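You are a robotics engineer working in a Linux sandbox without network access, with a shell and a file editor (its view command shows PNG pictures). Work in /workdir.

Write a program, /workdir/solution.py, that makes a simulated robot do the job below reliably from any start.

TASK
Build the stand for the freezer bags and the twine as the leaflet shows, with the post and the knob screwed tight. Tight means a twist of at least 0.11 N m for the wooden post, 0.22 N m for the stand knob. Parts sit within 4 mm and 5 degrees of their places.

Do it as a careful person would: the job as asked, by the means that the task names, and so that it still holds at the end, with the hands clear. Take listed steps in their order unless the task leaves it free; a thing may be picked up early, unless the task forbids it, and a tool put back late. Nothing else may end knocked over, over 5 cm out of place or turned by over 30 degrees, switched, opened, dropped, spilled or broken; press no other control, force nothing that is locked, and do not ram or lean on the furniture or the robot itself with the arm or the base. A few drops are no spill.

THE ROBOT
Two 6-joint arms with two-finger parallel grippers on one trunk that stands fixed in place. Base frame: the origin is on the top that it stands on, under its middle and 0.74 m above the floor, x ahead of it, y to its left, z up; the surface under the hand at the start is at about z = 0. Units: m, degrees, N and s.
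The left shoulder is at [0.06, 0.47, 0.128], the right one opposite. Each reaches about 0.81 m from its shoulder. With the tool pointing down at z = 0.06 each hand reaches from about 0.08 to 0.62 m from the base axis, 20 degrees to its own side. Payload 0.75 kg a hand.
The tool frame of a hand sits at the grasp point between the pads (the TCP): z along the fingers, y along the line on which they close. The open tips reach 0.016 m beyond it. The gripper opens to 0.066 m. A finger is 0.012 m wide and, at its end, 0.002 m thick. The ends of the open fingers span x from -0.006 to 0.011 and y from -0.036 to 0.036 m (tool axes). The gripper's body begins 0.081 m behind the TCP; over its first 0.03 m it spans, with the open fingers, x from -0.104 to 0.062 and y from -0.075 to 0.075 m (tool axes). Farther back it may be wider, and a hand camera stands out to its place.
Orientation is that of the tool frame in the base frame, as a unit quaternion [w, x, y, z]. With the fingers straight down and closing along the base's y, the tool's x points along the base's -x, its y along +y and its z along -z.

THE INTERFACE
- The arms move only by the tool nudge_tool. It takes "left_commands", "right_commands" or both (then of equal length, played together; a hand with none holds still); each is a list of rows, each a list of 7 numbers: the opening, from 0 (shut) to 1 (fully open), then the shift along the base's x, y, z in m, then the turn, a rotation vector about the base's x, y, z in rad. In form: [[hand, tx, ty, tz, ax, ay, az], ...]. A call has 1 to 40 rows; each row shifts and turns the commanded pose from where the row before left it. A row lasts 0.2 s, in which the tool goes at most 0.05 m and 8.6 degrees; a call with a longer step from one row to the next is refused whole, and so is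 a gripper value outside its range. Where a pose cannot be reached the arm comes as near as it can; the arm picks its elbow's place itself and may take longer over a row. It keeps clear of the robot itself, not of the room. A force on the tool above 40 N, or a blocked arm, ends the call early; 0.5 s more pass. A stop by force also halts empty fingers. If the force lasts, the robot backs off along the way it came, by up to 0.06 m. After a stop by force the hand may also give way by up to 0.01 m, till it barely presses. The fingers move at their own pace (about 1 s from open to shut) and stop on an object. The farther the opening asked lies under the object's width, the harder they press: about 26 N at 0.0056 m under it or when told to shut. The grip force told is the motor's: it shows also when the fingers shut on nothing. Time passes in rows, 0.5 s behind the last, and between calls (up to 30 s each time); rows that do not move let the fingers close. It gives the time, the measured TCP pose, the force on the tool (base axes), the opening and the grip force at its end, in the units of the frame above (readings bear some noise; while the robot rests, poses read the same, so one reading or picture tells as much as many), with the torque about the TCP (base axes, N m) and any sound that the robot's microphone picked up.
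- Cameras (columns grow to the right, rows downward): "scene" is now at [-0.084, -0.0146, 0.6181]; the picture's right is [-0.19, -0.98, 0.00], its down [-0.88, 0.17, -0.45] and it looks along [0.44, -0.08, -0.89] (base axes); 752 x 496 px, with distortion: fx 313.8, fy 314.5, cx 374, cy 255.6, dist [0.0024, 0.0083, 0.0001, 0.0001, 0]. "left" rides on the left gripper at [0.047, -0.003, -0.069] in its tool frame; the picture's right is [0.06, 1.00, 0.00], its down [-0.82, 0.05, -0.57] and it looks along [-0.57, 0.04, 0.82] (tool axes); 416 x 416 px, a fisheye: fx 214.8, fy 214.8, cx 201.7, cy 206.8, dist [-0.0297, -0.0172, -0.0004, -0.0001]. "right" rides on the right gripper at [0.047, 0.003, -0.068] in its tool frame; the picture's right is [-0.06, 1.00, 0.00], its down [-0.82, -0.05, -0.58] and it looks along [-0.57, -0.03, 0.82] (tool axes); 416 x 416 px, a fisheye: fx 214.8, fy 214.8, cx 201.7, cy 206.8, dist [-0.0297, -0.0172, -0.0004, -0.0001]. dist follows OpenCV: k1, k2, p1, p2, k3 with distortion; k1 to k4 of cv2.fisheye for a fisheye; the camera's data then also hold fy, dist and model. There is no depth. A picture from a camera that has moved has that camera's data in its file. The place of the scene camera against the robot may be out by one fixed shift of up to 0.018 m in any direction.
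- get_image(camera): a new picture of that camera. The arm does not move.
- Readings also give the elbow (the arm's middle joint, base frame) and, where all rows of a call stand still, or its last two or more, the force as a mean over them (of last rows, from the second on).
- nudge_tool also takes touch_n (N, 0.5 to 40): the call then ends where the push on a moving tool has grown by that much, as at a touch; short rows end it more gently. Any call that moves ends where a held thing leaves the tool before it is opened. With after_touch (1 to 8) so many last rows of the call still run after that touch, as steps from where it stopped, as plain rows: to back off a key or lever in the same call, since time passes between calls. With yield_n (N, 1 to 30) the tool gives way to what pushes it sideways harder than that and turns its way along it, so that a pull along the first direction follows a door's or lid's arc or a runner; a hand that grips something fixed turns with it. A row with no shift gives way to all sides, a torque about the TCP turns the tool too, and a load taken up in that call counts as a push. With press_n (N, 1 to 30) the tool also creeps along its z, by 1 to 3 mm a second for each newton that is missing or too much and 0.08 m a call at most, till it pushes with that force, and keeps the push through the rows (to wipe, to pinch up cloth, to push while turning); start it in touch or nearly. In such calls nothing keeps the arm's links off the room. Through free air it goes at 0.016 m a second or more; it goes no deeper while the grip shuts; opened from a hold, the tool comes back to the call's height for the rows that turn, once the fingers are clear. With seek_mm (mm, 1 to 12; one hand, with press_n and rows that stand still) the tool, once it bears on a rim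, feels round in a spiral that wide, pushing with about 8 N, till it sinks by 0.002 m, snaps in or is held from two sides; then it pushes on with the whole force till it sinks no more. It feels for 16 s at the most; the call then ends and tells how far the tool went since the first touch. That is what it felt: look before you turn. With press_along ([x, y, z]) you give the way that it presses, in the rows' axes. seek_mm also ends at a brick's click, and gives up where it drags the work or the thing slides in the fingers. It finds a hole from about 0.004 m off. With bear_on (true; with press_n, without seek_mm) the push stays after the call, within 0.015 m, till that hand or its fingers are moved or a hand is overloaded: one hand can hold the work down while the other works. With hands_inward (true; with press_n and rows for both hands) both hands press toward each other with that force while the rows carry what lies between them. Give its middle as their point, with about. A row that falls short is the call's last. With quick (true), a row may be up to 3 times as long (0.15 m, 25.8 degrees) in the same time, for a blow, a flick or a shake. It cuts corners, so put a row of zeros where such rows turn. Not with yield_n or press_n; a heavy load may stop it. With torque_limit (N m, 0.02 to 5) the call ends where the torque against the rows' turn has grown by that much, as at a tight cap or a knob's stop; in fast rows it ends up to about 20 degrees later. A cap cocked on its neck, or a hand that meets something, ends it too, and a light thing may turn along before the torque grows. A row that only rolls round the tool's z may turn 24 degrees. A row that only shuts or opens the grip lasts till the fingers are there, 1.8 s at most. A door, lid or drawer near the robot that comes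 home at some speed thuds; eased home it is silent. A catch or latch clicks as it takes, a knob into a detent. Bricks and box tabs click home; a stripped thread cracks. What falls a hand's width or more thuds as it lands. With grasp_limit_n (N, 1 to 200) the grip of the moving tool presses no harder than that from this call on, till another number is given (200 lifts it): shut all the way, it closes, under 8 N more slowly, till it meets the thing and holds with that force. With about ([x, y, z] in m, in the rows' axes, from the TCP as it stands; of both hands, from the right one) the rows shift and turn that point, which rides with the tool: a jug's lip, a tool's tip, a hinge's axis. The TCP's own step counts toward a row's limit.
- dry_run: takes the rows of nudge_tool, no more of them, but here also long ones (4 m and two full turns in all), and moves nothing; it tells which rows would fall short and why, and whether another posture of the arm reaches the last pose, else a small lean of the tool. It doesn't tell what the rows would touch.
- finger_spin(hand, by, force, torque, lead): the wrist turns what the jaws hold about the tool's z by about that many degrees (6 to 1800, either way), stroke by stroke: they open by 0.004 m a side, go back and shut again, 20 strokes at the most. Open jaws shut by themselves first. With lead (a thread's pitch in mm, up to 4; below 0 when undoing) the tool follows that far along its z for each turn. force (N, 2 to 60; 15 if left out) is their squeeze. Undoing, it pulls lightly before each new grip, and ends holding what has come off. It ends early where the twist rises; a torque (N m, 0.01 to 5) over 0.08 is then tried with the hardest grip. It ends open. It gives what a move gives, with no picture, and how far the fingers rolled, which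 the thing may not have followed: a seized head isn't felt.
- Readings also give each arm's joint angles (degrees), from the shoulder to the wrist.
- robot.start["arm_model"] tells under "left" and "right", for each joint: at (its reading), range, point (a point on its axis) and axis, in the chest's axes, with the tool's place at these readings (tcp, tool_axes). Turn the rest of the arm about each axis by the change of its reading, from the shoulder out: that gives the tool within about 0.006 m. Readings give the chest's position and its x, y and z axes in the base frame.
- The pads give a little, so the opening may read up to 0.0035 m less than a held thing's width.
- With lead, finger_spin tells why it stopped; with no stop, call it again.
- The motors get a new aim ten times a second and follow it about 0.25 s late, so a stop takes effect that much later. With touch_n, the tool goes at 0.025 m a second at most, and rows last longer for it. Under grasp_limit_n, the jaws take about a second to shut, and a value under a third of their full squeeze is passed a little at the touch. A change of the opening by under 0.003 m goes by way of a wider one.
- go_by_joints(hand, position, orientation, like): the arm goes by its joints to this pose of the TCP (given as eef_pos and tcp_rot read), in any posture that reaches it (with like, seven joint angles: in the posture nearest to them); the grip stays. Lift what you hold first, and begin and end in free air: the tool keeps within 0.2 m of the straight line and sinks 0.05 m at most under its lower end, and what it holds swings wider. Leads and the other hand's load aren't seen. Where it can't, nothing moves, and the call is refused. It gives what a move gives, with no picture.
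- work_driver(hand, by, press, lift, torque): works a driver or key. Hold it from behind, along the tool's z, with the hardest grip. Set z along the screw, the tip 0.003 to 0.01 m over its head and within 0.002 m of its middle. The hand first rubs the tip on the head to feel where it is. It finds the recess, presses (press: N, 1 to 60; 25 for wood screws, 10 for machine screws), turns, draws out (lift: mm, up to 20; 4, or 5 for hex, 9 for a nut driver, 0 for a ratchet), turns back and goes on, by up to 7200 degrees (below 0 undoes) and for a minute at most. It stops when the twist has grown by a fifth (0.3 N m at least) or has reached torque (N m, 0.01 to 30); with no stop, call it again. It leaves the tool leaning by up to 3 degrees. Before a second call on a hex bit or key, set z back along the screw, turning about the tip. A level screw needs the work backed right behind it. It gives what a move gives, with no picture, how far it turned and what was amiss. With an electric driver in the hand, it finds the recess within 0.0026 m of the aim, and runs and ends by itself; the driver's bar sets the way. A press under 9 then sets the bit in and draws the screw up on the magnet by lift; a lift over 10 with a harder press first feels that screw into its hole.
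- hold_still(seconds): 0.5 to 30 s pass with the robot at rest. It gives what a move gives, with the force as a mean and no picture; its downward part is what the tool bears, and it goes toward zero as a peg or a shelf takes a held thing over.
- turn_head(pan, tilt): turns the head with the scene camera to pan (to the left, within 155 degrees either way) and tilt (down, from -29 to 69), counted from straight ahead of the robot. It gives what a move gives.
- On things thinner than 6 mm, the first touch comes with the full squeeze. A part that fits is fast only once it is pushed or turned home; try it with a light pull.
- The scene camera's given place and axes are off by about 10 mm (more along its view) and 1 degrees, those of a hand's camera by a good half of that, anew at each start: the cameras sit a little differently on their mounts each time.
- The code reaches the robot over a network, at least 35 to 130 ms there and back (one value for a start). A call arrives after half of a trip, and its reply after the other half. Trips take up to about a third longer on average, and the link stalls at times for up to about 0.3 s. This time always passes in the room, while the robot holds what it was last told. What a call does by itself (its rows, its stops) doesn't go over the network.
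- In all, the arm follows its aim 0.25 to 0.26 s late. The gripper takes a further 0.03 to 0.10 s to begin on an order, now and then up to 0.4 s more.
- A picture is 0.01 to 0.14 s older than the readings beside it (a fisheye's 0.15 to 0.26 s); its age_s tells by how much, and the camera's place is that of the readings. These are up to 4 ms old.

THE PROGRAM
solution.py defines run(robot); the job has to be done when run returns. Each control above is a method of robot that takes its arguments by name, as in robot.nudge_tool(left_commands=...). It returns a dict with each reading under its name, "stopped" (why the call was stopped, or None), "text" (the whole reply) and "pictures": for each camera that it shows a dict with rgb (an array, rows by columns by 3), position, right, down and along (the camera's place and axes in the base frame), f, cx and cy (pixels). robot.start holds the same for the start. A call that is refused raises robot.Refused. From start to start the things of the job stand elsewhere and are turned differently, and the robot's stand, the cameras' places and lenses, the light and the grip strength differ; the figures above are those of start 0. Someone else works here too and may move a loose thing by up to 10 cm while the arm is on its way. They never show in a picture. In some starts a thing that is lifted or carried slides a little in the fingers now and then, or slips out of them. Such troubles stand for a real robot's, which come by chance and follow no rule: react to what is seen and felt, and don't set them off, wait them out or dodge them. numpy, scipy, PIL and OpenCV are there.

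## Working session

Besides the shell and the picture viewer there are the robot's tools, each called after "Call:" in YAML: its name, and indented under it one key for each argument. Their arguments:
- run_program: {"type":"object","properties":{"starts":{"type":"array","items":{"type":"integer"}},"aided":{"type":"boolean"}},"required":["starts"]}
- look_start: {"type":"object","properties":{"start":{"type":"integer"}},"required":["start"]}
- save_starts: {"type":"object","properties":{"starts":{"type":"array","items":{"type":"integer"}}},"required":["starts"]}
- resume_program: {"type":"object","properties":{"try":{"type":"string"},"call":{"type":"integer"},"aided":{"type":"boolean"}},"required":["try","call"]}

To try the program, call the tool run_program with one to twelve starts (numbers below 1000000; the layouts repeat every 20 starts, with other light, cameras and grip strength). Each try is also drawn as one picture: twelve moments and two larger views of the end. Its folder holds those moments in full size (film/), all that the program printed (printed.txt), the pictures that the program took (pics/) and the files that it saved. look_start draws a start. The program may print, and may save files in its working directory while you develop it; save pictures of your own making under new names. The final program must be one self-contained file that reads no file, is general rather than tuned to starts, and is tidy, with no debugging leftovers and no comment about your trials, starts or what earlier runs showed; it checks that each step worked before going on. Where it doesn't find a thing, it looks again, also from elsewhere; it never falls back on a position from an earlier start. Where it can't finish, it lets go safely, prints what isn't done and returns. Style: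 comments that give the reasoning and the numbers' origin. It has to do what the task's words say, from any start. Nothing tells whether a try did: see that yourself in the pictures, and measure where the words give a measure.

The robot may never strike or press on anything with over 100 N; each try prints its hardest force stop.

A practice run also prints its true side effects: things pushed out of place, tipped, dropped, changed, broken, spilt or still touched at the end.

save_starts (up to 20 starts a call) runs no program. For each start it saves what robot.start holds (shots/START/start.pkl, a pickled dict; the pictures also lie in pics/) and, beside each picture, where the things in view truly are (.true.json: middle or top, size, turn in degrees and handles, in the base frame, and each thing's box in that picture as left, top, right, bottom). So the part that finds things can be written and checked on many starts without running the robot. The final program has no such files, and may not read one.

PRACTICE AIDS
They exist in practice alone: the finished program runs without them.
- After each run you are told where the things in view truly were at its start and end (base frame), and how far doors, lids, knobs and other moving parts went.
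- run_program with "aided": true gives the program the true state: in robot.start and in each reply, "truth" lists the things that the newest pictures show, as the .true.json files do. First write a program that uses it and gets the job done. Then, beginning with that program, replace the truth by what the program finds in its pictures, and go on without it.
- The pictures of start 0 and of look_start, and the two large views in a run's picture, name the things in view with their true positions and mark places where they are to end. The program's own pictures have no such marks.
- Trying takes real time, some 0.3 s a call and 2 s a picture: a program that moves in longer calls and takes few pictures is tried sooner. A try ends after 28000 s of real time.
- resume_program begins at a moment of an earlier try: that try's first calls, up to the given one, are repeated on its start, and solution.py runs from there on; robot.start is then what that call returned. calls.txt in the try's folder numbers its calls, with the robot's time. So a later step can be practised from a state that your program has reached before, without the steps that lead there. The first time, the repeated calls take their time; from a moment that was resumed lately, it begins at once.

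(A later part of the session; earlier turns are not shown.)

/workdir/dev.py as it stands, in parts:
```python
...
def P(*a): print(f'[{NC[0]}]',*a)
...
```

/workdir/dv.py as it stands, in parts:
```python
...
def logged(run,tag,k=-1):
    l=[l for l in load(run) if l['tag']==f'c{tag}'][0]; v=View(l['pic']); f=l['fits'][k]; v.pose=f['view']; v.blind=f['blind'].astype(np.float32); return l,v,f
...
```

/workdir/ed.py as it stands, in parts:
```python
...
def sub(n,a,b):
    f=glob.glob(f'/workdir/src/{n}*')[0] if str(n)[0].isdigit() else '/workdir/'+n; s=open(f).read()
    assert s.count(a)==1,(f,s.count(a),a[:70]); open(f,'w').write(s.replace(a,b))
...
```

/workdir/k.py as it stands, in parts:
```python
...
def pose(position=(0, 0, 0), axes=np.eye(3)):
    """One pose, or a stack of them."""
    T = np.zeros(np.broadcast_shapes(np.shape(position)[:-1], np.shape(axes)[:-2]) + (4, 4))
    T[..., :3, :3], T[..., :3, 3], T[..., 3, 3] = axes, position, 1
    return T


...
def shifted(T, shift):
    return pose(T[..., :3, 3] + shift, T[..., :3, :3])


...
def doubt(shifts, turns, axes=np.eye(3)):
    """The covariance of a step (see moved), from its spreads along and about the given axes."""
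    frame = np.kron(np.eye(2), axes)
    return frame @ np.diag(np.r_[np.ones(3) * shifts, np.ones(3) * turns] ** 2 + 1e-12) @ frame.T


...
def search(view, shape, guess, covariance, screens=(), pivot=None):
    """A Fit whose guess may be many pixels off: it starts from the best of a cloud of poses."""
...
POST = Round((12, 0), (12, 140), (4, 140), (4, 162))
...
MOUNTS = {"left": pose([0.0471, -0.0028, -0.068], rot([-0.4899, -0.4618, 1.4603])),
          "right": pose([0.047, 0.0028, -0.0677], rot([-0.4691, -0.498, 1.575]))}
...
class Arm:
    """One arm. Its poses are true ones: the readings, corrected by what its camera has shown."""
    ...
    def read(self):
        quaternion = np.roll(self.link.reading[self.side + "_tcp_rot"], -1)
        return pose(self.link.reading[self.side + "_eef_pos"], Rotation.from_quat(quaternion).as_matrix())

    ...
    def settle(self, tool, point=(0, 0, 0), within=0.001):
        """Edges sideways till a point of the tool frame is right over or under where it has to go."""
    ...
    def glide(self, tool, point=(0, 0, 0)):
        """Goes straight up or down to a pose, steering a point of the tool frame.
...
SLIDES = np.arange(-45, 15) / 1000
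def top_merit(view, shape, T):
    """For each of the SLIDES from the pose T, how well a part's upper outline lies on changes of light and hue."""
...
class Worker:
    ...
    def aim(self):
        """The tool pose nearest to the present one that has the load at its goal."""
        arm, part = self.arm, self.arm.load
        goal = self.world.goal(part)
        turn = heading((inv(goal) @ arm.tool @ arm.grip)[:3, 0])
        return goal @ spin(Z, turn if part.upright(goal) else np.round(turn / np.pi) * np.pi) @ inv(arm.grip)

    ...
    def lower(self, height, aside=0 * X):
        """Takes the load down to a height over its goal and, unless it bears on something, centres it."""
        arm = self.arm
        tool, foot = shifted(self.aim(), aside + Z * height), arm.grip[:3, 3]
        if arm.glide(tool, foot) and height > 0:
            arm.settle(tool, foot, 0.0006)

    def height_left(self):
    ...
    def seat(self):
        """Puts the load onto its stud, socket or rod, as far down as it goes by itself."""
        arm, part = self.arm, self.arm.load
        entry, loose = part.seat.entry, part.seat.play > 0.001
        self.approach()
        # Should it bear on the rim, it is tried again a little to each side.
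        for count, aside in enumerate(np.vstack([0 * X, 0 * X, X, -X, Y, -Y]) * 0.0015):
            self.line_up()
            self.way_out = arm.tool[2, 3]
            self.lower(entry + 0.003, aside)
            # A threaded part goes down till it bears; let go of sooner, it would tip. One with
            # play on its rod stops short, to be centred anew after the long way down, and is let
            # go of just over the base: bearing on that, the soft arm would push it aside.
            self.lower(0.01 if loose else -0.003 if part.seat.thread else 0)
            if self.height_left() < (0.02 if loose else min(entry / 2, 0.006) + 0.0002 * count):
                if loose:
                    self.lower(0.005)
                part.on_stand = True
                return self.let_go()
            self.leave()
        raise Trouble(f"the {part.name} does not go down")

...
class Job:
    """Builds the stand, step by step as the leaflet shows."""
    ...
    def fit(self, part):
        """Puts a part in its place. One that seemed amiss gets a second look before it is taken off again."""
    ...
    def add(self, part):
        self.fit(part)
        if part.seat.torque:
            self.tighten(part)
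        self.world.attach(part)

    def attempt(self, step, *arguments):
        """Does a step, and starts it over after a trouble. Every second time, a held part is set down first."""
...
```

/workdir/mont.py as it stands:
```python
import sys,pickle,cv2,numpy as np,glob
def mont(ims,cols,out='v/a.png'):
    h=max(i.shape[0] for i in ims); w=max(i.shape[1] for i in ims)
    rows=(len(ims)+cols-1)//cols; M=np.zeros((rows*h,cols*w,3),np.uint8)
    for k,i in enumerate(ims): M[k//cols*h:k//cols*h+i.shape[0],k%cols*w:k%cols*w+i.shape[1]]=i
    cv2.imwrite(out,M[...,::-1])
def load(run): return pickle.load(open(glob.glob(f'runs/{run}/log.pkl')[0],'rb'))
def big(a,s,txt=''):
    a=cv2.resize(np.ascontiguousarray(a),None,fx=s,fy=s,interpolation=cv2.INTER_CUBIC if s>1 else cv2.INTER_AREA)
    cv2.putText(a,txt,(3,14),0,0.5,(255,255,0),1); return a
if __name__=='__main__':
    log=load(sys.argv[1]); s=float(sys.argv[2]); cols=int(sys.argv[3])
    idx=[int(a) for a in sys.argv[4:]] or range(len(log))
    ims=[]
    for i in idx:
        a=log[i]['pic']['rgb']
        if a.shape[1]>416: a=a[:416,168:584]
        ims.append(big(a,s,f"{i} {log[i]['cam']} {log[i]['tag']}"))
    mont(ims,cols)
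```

```bash
cd /workdir && sed -n 80,150p src/40_find.py; ls held_*; grep -l "held_" t*.py; cat t60.py | head -40
```

```text
        # 7 mm on either side is twice what the hand strays on its way down.
        self.opening = min(shape.width + 0.014, FULL_OPENING)

    def either_end(self, T):
        """A pose and, for a round part, the same end for end."""
        flipped = T @ pose(2 * self.middle, rot(Y * np.pi))
        return [T, flipped] if isinstance(self.shape, Round) else [T]


def along_axis(*heights):
    return np.outer(heights, Z)


class World:
    """What is known of the things on the table."""

    def __init__(self):
        marble, stud = Thing(MARBLE, pose(Z * (BASE_TOP - MARBLE.height))), Thing(STUD, pose())
        self.stand = Item("marble base", Group([marble], [stud]), [
            (WHITE, grid([-0.03, 0.03, -0.09, 0.09], [0, -0.035, 0.035], [BASE_TOP]))], headings=(0, 180))
        leaflet = Item("leaflet", LEAFLET, [
            (PAPER, apply(BOARD, grid([0, -0.1, 0.1, -0.18, 0.18], [-0.135, -0.01], [Tray.FLOOR]))),
            (BLACK, apply(BOARD, PRINTED_KNOBS))], headings=(-126, -50))
        self.post_tray = Item("post tray", POST_TRAY, [
            (GREEN, grid([0, -0.07, 0.07], [-0.03, -0.07], [Tray.FLOOR])),
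            (GREY, grid([-0.078, -0.03, 0.025, 0.078], [0.035], [0.025]))])
        self.refill_tray = Item("refill tray", REFILL_TRAY, [
            (BEIGE, grid([0, -0.08, 0.08], [0.01, 0.07], [Tray.FLOOR])),
            (WOOD, grid([-0.04, 0.04], [-0.05], [BAR_TOP + YOKE.height]))])
        self.trays = [self.post_tray, self.refill_tray]

        shoulder, tip = BASE_TOP + POST.body, SOCKET_FLOOR + ROD.height
        self.post = Part("post", POST, [(WOOD, along_axis(0.08, 0.05, 0.065, 0.095, 0.11, 0.125))],
                         Seat(0, BASE_TOP, STUD.height, thread=0.005, torque=0.11), [0.122, 0.1])
        self.rods = [Part("rod", ROD, [(STEEL, along_axis(0.09, 0.01, 0.03, 0.06, 0.12, 0.14, 0.16))],
                          Seat(x, SOCKET_FLOOR, BASE_TOP), [0.125, 0.145]) for x in (-SOCKET_X, SOCKET_X)]
        self.roll = Part("bag roll", ROLL, [(BLUE, along_axis(0.09, 0.085, 0.095, 0.1, 0.006))],
                         Seat(SOCKET_X, BASE_TOP, tip, play=0.002), [0.1, 0.08])
        self.spool = Part("twine spool", SPOOL, [(TWINE, along_axis(0.06, 0.01, 0.025, 0.04, 0.075))],
                          Seat(-SOCKET_X, BASE_TOP, tip, play=0.002), [0.082, 0.06])
        self.yoke = Part("yoke", YOKE, [(WOOD, grid([0.02, -0.02, 0.045, -0.045], [-0.008, 0.008], [YOKE.height]))],
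                         Seat(0, shoulder, BASE_TOP + POST.height), [0.005])
        self.knob = Part("knob", KNOB, [(BLACK, grid([0, -0.008, 0.008], [0, -0.008, 0.008], [KNOB.height / 2]))],
                         Seat(0, shoulder + YOKE.height, BASE_TOP + POST.height, thread=0.0077, torque=0.22), [0.012])
        # In the leaflet's order.
        self.parts = [self.post, *self.rods, self.roll, self.spool, self.yoke, self.knob]
        # In the order in which they are looked for: tall things first, since they hide others.
        self.items = [self.stand, self.roll, *self.trays, leaflet, self.post, *self.rods,
                      self.spool, self.yoke, self.knob]

    def things(self, *without):
        return [item for item in self.items if item.pose is not None and item not in without]

    def crowding(self, points, *without):
        """From points to the nearest thing or the robot's trunk."""
        return np.min([thing.distance(points) for thing in [TRUNK, *self.things(*without)]], 0)

    def distance(self, points, *without):
        """The same, or to the table if that is nearer."""
        return np.minimum(self.crowding(points, *without), points[..., 2])

    def has_room(self, part, T):
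        """Whether a part could be there with no more than a corner inside another thing."""
        return np.mean(self.distance(apply(T, part.shape.balls()[:, :3]), part) < 0) < 0.2

    def racked(self, part):
        """The pose that the post or a rod has in the rack; None for the other things."""
        users = [self.post, *self.rods]
        if part in users and self.post_tray.pose is not None:
            return pose(apply(self.post_tray.pose, RACK_PLACES[users.index(part)]))
        return None
held_KNOB.pkl
held_POST.pkl
held_ROD_POINT.pkl
held_ROLL.pkl
held_SPOOL.pkl
held_YOKE.pkl
held_spotROLL.pkl
held_spotSPOOL.pkl
t45.py
t76.py
from dv import *
import k
def old(v,shape,T,tool):
    fits=[search(v,shape,T,doubt([s,.0005,s],[.01,15*s,.01],tool[:3,:3]),pivot=tool[:3,3]) for s in (.001,.008)]
    return fits
def third(v,shape,T,tool):
    s=.008; return search(v,shape,shifted(T,-Z*.024),doubt([s,.0005,s],[.01,15*s,.01],tool[:3,:3]),pivot=tool[:3,3])
def along(v,shape,T,tool):
    s=.001; return search(v,shape,shifted(T,-Z*.02),doubt([s,.0005,s],[.01,15*s,.01],tool[:3,:3])+doubt([0,0,.012],0),pivot=tool[:3,3])
name=sys.argv[1]; shape=getattr(k,name); D=[d for d in held(name) if norm(d['err'])<6 and d['tilt']<10]; rng=np.random.default_rng(0); out=[]
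for i in rng.choice(len(D),60,False):
    d=D[i]; v=d['v']()
    for slide in (0,10,20,28,36):
        dz=(d['pose']-d['guess'])[2,3]; T=shifted(d['guess'],Z*(dz+slide/1000)) if slide else d['guess']
        F=old(v,shape,T,d['tool'])+[third(v,shape,T,d['tool']),along(v,shape,T,d['tool'])]
        out.append((i,slide,[f.support for f in F],[norm((f.pose-d['pose'])[:3,3])*1e3 for f in F],[f.count for f in F],[f.visible for f in F]))
pickle.dump(out,open(f'slide_{name}.pkl','wb'))
```

```bash
cd /workdir && cat > t84.py <<'EOF'
# did the last glide before release of a threaded part end by contact?
import re,glob,sys,collections
C=collections.defaultdict(list)
for f in sorted(glob.glob('runs/0[45][0-9]_start*/out.txt')):
    if int(f[5:8])<45: continue
    part=None; last=None; L=open(f).read().split('\n'); done=False
    for l in L:
        m=re.match(r'\[\d+\] == add (.*) t ',l)
        if m: part=m.group(1); done=False
        if 'glide' in l: g=l
        if ' load ' in l: last=g
        if 'inspect' in l and not done and part in('post','knob'):
            done=True; C[part].append(('True' in last, float(last.split('F ')[-1]), f[5:17]))
for p,v in C.items():
    print(p,len(v),sum(a for a,_,_ in v),[(b,c) for a,b,c in v if a])
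    print(sorted(b for a,b,c in v if not a))
EOF
python t84.py
```

```text
post 62 7 [(2.8, '045_start200'), (3.5, '045_start202'), (5.6, '045_start205'), (0.2, '045_start207'), (1.7, '046_start215'), (4.0, '052_start255'), (1.6, '053_start262')]
[-7.2, -6.9, -6.0, -5.5, -5.2, -4.6, -4.4, -4.3, -4.3, -4.2, -4.0, -3.7, -3.6, -3.6, -3.4, -3.3, -3.2, -2.9, -2.7, -2.7, -2.7, -2.3, -2.1, -2.1, -2.0, -2.0, -1.9, -1.9, -1.9, -1.9, -1.7, -1.6, -1.5, -1.2, -0.9, -0.7, -0.6, -0.4, -0.3, -0.3, -0.2, -0.2, -0.1, -0.1, -0.1, 0.2, 0.4, 0.9, 1.0, 1.3, 1.5, 1.8, 2.1, 2.2, 3.2]
knob 57 1 [(3.1, '052_start255')]
[-7.5, -7.0, -6.7, -5.0, -4.0, -3.8, -3.7, -3.5, -3.5, -3.3, -3.3, -2.9, -2.8, -2.7, -2.7, -2.5, -2.4, -2.3, -2.3, -2.1, -2.1, -1.8, -1.8, -1.5, -1.5, -1.4, -1.3, -0.9, -0.8, -0.7, -0.7, -0.6, -0.3, -0.1, 0.0, 0.0, 0.1, 0.2, 0.2, 0.2, 0.2, 0.4, 0.4, 0.4, 0.5, 0.9, 0.9, 1.6, 1.9, 2.2, 2.5, 2.6, 2.8, 3.2, 4.3, 6.2]
```

```bash
cd /workdir && cat t45.py; cat k.py | head; cat build.sh; cat > t85.py <<'EOF'
from dv import *
for c in (80,83,92,102):
    l,v,f=logged('053_start262',c,0)
    T=f['guess']; 
    T0=T@pose(Z*0.035)
    m=top_merit(v,POST,T0)
    pk=[i for i in range(len(m)) if m[i]==m[max(i-3,0):i+4].max()]
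    tool=v.pose@inv(MOUNTS['left'])
    print(c,[(round(SLIDES[i]*1e3),round(m[i],2),round(search(v,POST,T0@pose(Z*SLIDES[i]),doubt([.001,.0005,.001],[.01,.015,.01],tool[:3,:3]),pivot=f['pivot']).support,2)) for i in pk])
    print(m.round(2)[::2])
EOF
python t85.py
```

```text
# dataset of held parts -> held.pkl
from dv import *
import glob,re
D=[]
for d in sorted(glob.glob('runs/0[234][0-9]_start*')):
    if int(d[5:8])<28: continue
    try: txt=open(d+'/out.txt').read()
    except: continue
    ex=re.findall(r'\[(\d+)\]  load (\S+) w (\S+) slid .* err\((\S+) (\S+) (\S+)\) tilt(\d+)',txt)
    if not ex: continue
    L={l['tag']:l for l in load(d[5:])}
    for n,sup,w,x,y,z,tilt in ex:
        l=L.get(f'c{n}')
        if not l or len(l['fits'])<2 or l['fits'][0]['shape']!=l['fits'][1]['shape']: continue
        a,b=l['fits'][:2]; f=b if b['support']>a['support']+.15 else a
        D.append(dict(run=d[5:],n=int(n),shape=a['shape'][0],pic=l['pic'],view=a['view'],blind=np.packbits(a['blind']),guess=a['guess'],pose=f['pose'],pivot=a['pivot'],cov=a['cov'],cov2=b['cov'],err=np.array([x,y,z],float),tilt=int(tilt),side=l['cam'],w=float(w),support=f['support']))
import collections; print(collections.Counter(d['shape'] for d in D))
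for s in set(d['shape'] for d in D): pickle.dump([d for d in D if d['shape']==s],open(f'held_{s}.pkl','wb'))
"""Builds the stand for the freezer bags and the twine.

In the leaflet's order: the post is screwed onto the base's stud, the two rods go into the sockets
with their points up, the roll and the spool go over the rods, the yoke goes on top, and the knob
is screwed down on it.

The holes leave about 1 mm of play, while the arms' readings are off by up to 30 mm. So all work
is done by eye. Things are found by their colours and placed by fitting their outlines to the
picture's edges. Each camera is set right against the marble base, and anew whenever it sees it.
A part is measured in the fingers before it is seated, and on the stand afterwards. A step that
#!/bin/sh
cd /workdir; cat src/*.py > k.py
if [ "$1" = dev ]; then shift; cat k.py dev.py "$@" > solution.py; else cp k.py solution.py; fi
python3 -c "import ast;ast.parse(open('solution.py').read())"
80 [(-44, np.float64(0.82), np.float64(0.61)), (-35, np.float64(0.94), np.float64(0.71)), (-24, np.float64(0.9), np.float64(0.8)), (-17, np.float64(0.82), np.float64(0.77)), (14, np.float64(0.15), np.float64(0.48))]
[0.81 0.82 0.79 0.87 0.9  0.94 0.88 0.86 0.87 0.86 0.87 0.84 0.79 0.78 0.82 0.62 0.52 0.47 0.4  0.37 0.3  0.27 0.26 0.21 0.21 0.2  0.15 0.13 0.13 0.14]
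83 [(-43, np.float64(0.87), np.float64(0.65)), (-37, np.float64(0.97), np.float64(0.69)), (-26, np.float64(0.97), np.float64(0.83)), (-17, np.float64(1.19), np.float64(0.85)), (-6, np.float64(0.99), np.float64(0.72)), (5, np.float64(0.78), np.float64(0.71)), (9, np.float64(0.8), np.float64(0.61))]
[0.84 0.87 0.82 0.86 0.97 0.95 0.91 0.88 0.92 0.93 0.97 0.95 0.94 1.11 1.19 1.08 0.86 1.01 0.8  0.79 0.91 0.83 0.68 0.63 0.74 0.78 0.74 0.8  0.69 0.76]
92 [(-43, np.float64(0.89), np.float64(0.63)), (-37, np.float64(0.97), np.float64(0.69)), (-25, np.float64(1.01), np.float64(0.82)), (-17, np.float64(1.14), np.float64(0.87)), (-12, np.float64(1.04), np.float64(0.76)), (-4, np.float64(0.87), np.float64(0.83)), (8, np.float64(0.81), np.float64(0.63))]
[0.85 0.89 0.84 0.86 0.97 0.95 0.92 0.9  0.95 0.95 1.01 0.98 0.95 1.06 1.14 1.04 0.95 0.94 0.95 0.75 0.86 0.77 0.69 0.7  0.64 0.69 0.74 0.78 0.75 0.65]
102 [(-44, np.float64(0.89), np.float64(0.69)), (-37, np.float64(0.97), np.float64(0.72)), (-24, np.float64(1.04), np.float64(0.8)), (-16, np.float64(1.13), np.float64(0.82)), (-7, np.float64(0.98), np.float64(0.78)), (2, np.float64(0.71), np.float64(0.73)), (10, np.float64(0.79), np.float64(0.65))]
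[0.84 0.88 0.82 0.86 0.97 0.95 0.92 0.91 0.97 0.98 1.02 1.02 0.96 1.02 1.11 1.03 0.94 0.94 0.9  0.98 0.85 0.85 0.58 0.66 0.68 0.7  0.71 0.72 0.76 0.76]
```

```bash
cd /workdir; grep -H "SLIDE" runs/0[345]*_start*/out.txt | grep -v "runs/03[78]\|runs/044\|runs/051" | awk '{print $1,$3,$4,$5,$6,$7,$8,$9,$10,$11,$12}' | sed 's/runs\///; s/\/out.txt//' | grep -v "053_" | head -120
```

```text
031_start26:[75] post (2.3 0.3 28.0) tilt 0 0 w 0.0243 rows
031_start26:[80] post (-0.3 1.1 3.3) tilt 1 0 w 0.0225 rows
031_start26:[623] twine spool (3.3 -0.2 12.6) tilt 0 0 w 0.052
031_start45:[454] bag roll (-6.1 -1.6 0.6) tilt 0 1 w 0.0467
031_start45:[628] yoke (-3.5 -6.4 1.2) tilt 0 0 w 0.035 rows
031_start56:[560] twine spool (-0.8 6.4 -1.4) tilt 15 1 w 0.0499
031_start58:[768] knob (4.8 5.2 -0.4) tilt 1 1 w 0.0343 rows
040_start48:[622] yoke (-0.3 -7.6 1.6) tilt 0 0 w 0.0352 rows
040_start50:[593] yoke (11.3 0.1 36.3) tilt 0 0 w 0.006 rows
040_start50:[636] yoke (12.3 -0.2 38.0) tilt 0 0 w 0.0286 rows
040_start50:[718] yoke (2.7 0.6 9.4) tilt 0 0 w 0.0356 rows
040_start60:[80] post (5.3 5.1 -1.8) tilt 0 0 w 0.0227 rows
040_start60:[631] yoke (-6.4 -10.1 -1.7) tilt 0 1 w 0.0352 rows
040_start61:[492] bag roll (3.9 -2.5 -4.2) tilt 1 7 w 0.0472
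040_start61:[576] twine spool (3.8 0.9 -3.6) tilt 14 2 w 0.0502
042_start26:[223] bag roll (5.6 0.1 5.6) tilt 0 0 w 0.0462
042_start26:[340] bag roll (5.5 -0.4 7.5) tilt 1 0 w 0.046
042_start26:[452] bag roll (15.8 -0.2 22.4) tilt 0 1 w 0.0462
042_start26:[562] bag roll (5.7 -0.6 6.2) tilt 0 0 w 0.046
043_start91:[621] yoke (3.3 -4.7 2.4) tilt 0 1 w 0.0353 rows
043_start92:[599] yoke (-3.4 -2.4 -3.6) tilt 0 1 w 0.0352 rows
043_start93:[632] yoke (-7.9 -1.0 1.5) tilt 0 7 w 0.0353 rows
043_start96:[310] rod (3.4 -0.2 7.3) tilt 1 1 w 0.0096 rows
043_start96:[469] bag roll (4.1 1.2 -3.4) tilt 1 18 w 0.0462
043_start96:[485] bag roll (2.6 -0.5 5.4) tilt 2 1 w 0.046
043_start96:[748] knob (3.5 -2.9 5.1) tilt 12 5 w 0.0336 rows
045_start200:[381] rod (-5.6 -2.0 -1.3) tilt 0 5 w 0.0078 rows
045_start200:[565] bag roll (12.8 2.3 35.2) tilt 0 1 w 0.0486
045_start200:[736] yoke (-7.0 -5.6 -1.5) tilt 0 1 w 0.0354 rows
045_start201:[495] bag roll (4.4 -3.9 -4.4) tilt 0 7 w 0.0472
045_start201:[585] twine spool (2.5 4.2 -4.4) tilt 5 24 w 0.0503
045_start203:[79] post (5.2 3.0 -1.7) tilt 0 0 w 0.0226 rows
045_start203:[522] twine spool (5.4 -2.7 -1.2) tilt 0 1 w 0.0504
045_start203:[609] yoke (-5.5 3.0 -0.4) tilt 16 0 w 0.0351 rows
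045_start205:[81] post (4.8 3.6 -3.0) tilt 8 1 w 0.0227 rows
045_start205:[461] bag roll (-6.9 -4.2 1.2) tilt 0 2 w 0.0467
045_start205:[629] yoke (-4.4 -10.0 0.8) tilt 0 1 w 0.0351 rows
045_start208:[634] yoke (-0.3 -6.6 0.1) tilt 0 10 w 0.0351 rows
045_start209:[121] post (8.0 7.1 -2.6) tilt 0 0 w 0.0227 rows
045_start209:[505] bag roll (1.6 -5.7 5.6) tilt 0 1 w 0.0459
046_start210:[551] twine spool (5.6 3.1 -0.2) tilt 0 2 w 0.0511
046_start213:[631] yoke (-9.2 -3.2 3.3) tilt 0 0 w 0.035 rows
046_start215:[487] bag roll (2.1 0.7 4.5) tilt 0 1 w 0.0461
046_start216:[491] bag roll (1.9 2.9 7.0) tilt 23 5 w 0.0458
046_start216:[651] yoke (1.2 -2.0 3.2) tilt 0 1 w 0.035 rows
046_start216:[723] knob (2.3 3.8 3.3) tilt 13 0 w 0.0334 rows
046_start219:[300] rod (1.4 -0.3 32.5) tilt 0 0 w 0.009 rows
046_start219:[309] rod (-41.7 2.8 -15.4) tilt 0 45 w 0.009 rows
046_start219:[310] rod (-6.7 5.7 -8.5) tilt 45 56 w 0.0101 rows
046_start219:[319] rod (-2.5 0.3 -5.3) tilt 62 67 w 0.0101 rows
046_start219:[336] rod (2.9 0.6 5.2) tilt 68 60 w 0.0094 rows
046_start219:[365] rod (-1.2 0.3 -3.0) tilt 60 61 w 0.0094 rows
046_start219:[380] rod (-0.4 -2.6 -6.6) tilt 70 74 w 0.0074 rows
046_start219:[517] bag roll (2.7 1.3 5.6) tilt 1 2 w 0.046
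047_start217:[73] post (1.3 0.2 10.6) tilt 0 0 w 0.0226 rows
048_start217:[455] bag roll (3.1 -0.2 5.4) tilt 0 2 w 0.0459
048_start217:[459] bag roll (5.2 4.7 3.5) tilt 2 1 w 0.0459
049_start219:[476] bag roll (0.6 0.4 5.0) tilt 1 1 w 0.046
049_start219:[635] yoke (-1.2 1.9 4.6) tilt 0 2 w 0.0351 rows
049_start220:[647] yoke (-6.8 -7.8 2.6) tilt 0 1 w 0.0352 rows
049_start221:[527] bag roll (5.0 -3.5 -5.3) tilt 0 7 w 0.0472
049_start221:[619] twine spool (5.5 5.7 -5.3) tilt 22 2 w 0.05
049_start221:[703] yoke (-6.3 -0.1 -1.4) tilt 0 0 w 0.0352 rows
049_start221:[768] knob (6.6 -1.1 0.1) tilt 10 1 w 0.0344 rows
049_start223:[304] rod (0.0 9.0 -2.2) tilt 0 2 w 0.0091 rows
049_start223:[379] rod (3.2 5.4 -2.4) tilt 0 1 w 0.0091 rows
049_start223:[533] twine spool (4.9 -4.1 -1.8) tilt 0 2 w 0.0504
049_start223:[619] yoke (-5.4 -6.2 -1.1) tilt 0 14 w 0.0355 rows
049_start223:[620] yoke (-4.1 7.3 -0.9) tilt 14 0 w 0.0355 rows
049_start225:[477] bag roll (-9.9 -3.6 3.3) tilt 0 2 w 0.0468
049_start225:[665] yoke (-6.4 -10.9 1.7) tilt 0 0 w 0.0353 rows
049_start227:[376] rod (-0.4 0.6 7.8) tilt 0 0 w 0.0101 rows
049_start228:[454] bag roll (-2.7 5.4 1.1) tilt 0 1 w 0.0473
049_start228:[629] yoke (-0.9 -10.5 0.5) tilt 0 0 w 0.035 rows
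050_start229:[790] twine spool (-0.2 6.3 2.1) tilt 32 5 w 0.0497
050_start230:[372] rod (0.5 0.4 8.2) tilt 0 0 w 0.0103 rows
050_start230:[654] yoke (1.4 -0.3 4.3) tilt 0 1 w 0.0352 rows
050_start232:[631] yoke (-2.8 -1.4 -3.4) tilt 0 1 w 0.0355 rows
050_start233:[82] post (5.8 -0.7 3.7) tilt 0 1 w 0.0224 rows
050_start233:[471] bag roll (2.6 -4.7 -2.8) tilt 0 1 w 0.0462
050_start233:[635] yoke (-8.1 -4.1 2.3) tilt 0 0 w 0.035 rows
050_start235:[82] post (3.3 -7.2 -1.4) tilt 10 1 w 0.0226 rows
050_start236:[559] bag roll (4.6 0.3 -4.4) tilt 1 18 w 0.0462
052_start250:[559] twine spool (0.3 6.5 0.9) tilt 0 2 w 0.0496
052_start250:[584] twine spool (2.6 -0.2 4.1) tilt 1 2 w 0.0496
052_start250:[634] yoke (1.5 -0.8 4.0) tilt 0 1 w 0.036 rows
052_start250:[681] yoke (2.2 0.7 4.2) tilt 0 1 w 0.0354 rows
052_start252:[617] yoke (-4.5 -2.5 -4.0) tilt 0 1 w 0.0352 rows
052_start253:[645] yoke (11.2 5.0 2.1) tilt 0 4 w 0.0352 rows
052_start254:[462] bag roll (2.5 5.9 0.4) tilt 0 2 w 0.0473
052_start256:[465] bag roll (3.6 -0.6 -4.1) tilt 1 19 w 0.046
052_start256:[737] knob (-0.3 -0.5 3.2) tilt 11 4 w 0.0335 rows
052_start269:[113] post (6.4 4.3 -2.2) tilt 0 1 w 0.0229 rows
052_start269:[563] twine spool (-2.1 9.3 3.5) tilt 32 6 w 0.0499
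052_start269:[709] knob (-7.0 2.8 1.1) tilt 1 0 w 0.0339 rows
```

```bash
cd /workdir && cat ed.py && python - <<'EOF'
from ed import *
sub(70,'''        """Takes the load down to a height over its goal and, unless it bears on something, centres it."""
        arm = self.arm
        tool, foot = shifted(self.aim(), aside + Z * height), arm.grip[:3, 3]
        if arm.glide(tool, foot) and height > 0:
            arm.settle(tool, foot, 0.0006)
''','''        """Takes the load down to a height over its goal and centres it there. False if it bears on something."""
        arm = self.arm
        tool, foot = shifted(self.aim(), aside + Z * height), arm.grip[:3, 3]
        if (free := arm.glide(tool, foot)) and height > 0:
            arm.settle(tool, foot, 0.0006)
        return free
''')
sub(70,'''            self.lower(0.01 if loose else -0.003 if part.seat.thread else 0)
''','''            for height in np.linspace(-0.004, -0.024, 5) if part.seat.thread else [0.01 if loose else 0]:
                if not self.lower(height):
                    break
''')
EOF
cat exp_mid.py; cat > exp_slide.py <<'EOF'

# ======== test: every part is gripped higher than the program thinks (as after a slide)
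import os
RNG=np.random.default_rng(int.from_bytes(os.urandom(4),'little'))
RANGE={'post':(8,31),'rod':(8,38),'bag roll':(8,38),'twine spool':(8,28),'yoke':(0,4),'knob':(3,12)}
_jaws=Arm.jaws; SLID=set()
def _j(s,o):
    if o==0 and s.load and id(s.load) not in SLID:
        SLID.add(id(s.load)); d=RNG.uniform(*RANGE[s.load.name])/1000
        t=shifted(s.tool,Z*d); s.glide(t); s.settle(t); P(' PRETEND',s.load.name,round(d*1e3))
    return _jaws(s,o)
Arm.jaws=_j
EOF
cat > exp_post.py <<'EOF'

def _build(self):
    for worker in self.workers: self.attempt(worker.wake)
    self.attempt(self.prepare); self.attempt(self.draw_near)
    P('== add post t ')
    self.fit(self.world.post)
Job.build=_build
EOF
./build.sh dev exp_slide.py exp_post.py
```

```text
import glob
def sub(n,a,b):
    f=glob.glob(f'/workdir/src/{n}*')[0] if str(n)[0].isdigit() else '/workdir/'+n; s=open(f).read()
    assert s.count(a)==1,(f,s.count(a),a[:70]); open(f,'w').write(s.replace(a,b))
def between(n,a,z,b):
    "replace from the start of a up to (not including) z"
    f=glob.glob(f'/workdir/src/{n}*')[0] if str(n)[0].isdigit() else '/workdir/'+n; s=open(f).read()
    assert s.count(a)==1,(f,s.count(a),a[:70]); i=s.index(a); j=s.index(z,i+1) if z else len(s); open(f,'w').write(s[:i]+b+s[j:])
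# drops parts at a random point of the carry; and forces one re-seating of roll or spool
DROP=['bag roll','twine spool','yoke','knob']; REDO=[]
_tr=Worker.travel
def _mid(s,tool):
    a=s.arm
    if a.load and a.load.name in DROP:
        DROP.remove(a.load.name); rnd=np.random.default_rng(int(a.link.reading['t']*10)); s.leave()
        if len(DROP)==3: REDO.extend([['bag roll','twine spool'][rnd.integers(2)]]*2)
        R=np.vstack([a.angles,s.planner.route(tool)]); u=rnd.uniform(.1,.9)*(len(R)-1)
        for q in R[1:int(u)+1]: a.swing_to(q)
        a.swing_to(R[int(u)]+(u%1)*(R[int(u)+1]-R[int(u)]))
        a.load=None; a.jaws(FULL_OPENING); raise Trouble('TEST drop')
    return _tr(s,tool)
Worker.travel=_mid
_in=Worker.inspect
def _bad(s,p):
    r=_in(s,p)
    if p.name in REDO: REDO.remove(p.name); return r+.01
    return r
Worker.inspect=_bad
```

```bash
cd /workdir && python - <<'EOF'
from ed import *
sub(70,"if not self.lower(height):","if not self.lower(height, aside):")
EOF
./build.sh dev exp_slide.py exp_post.py
```

```text
(no output)
```

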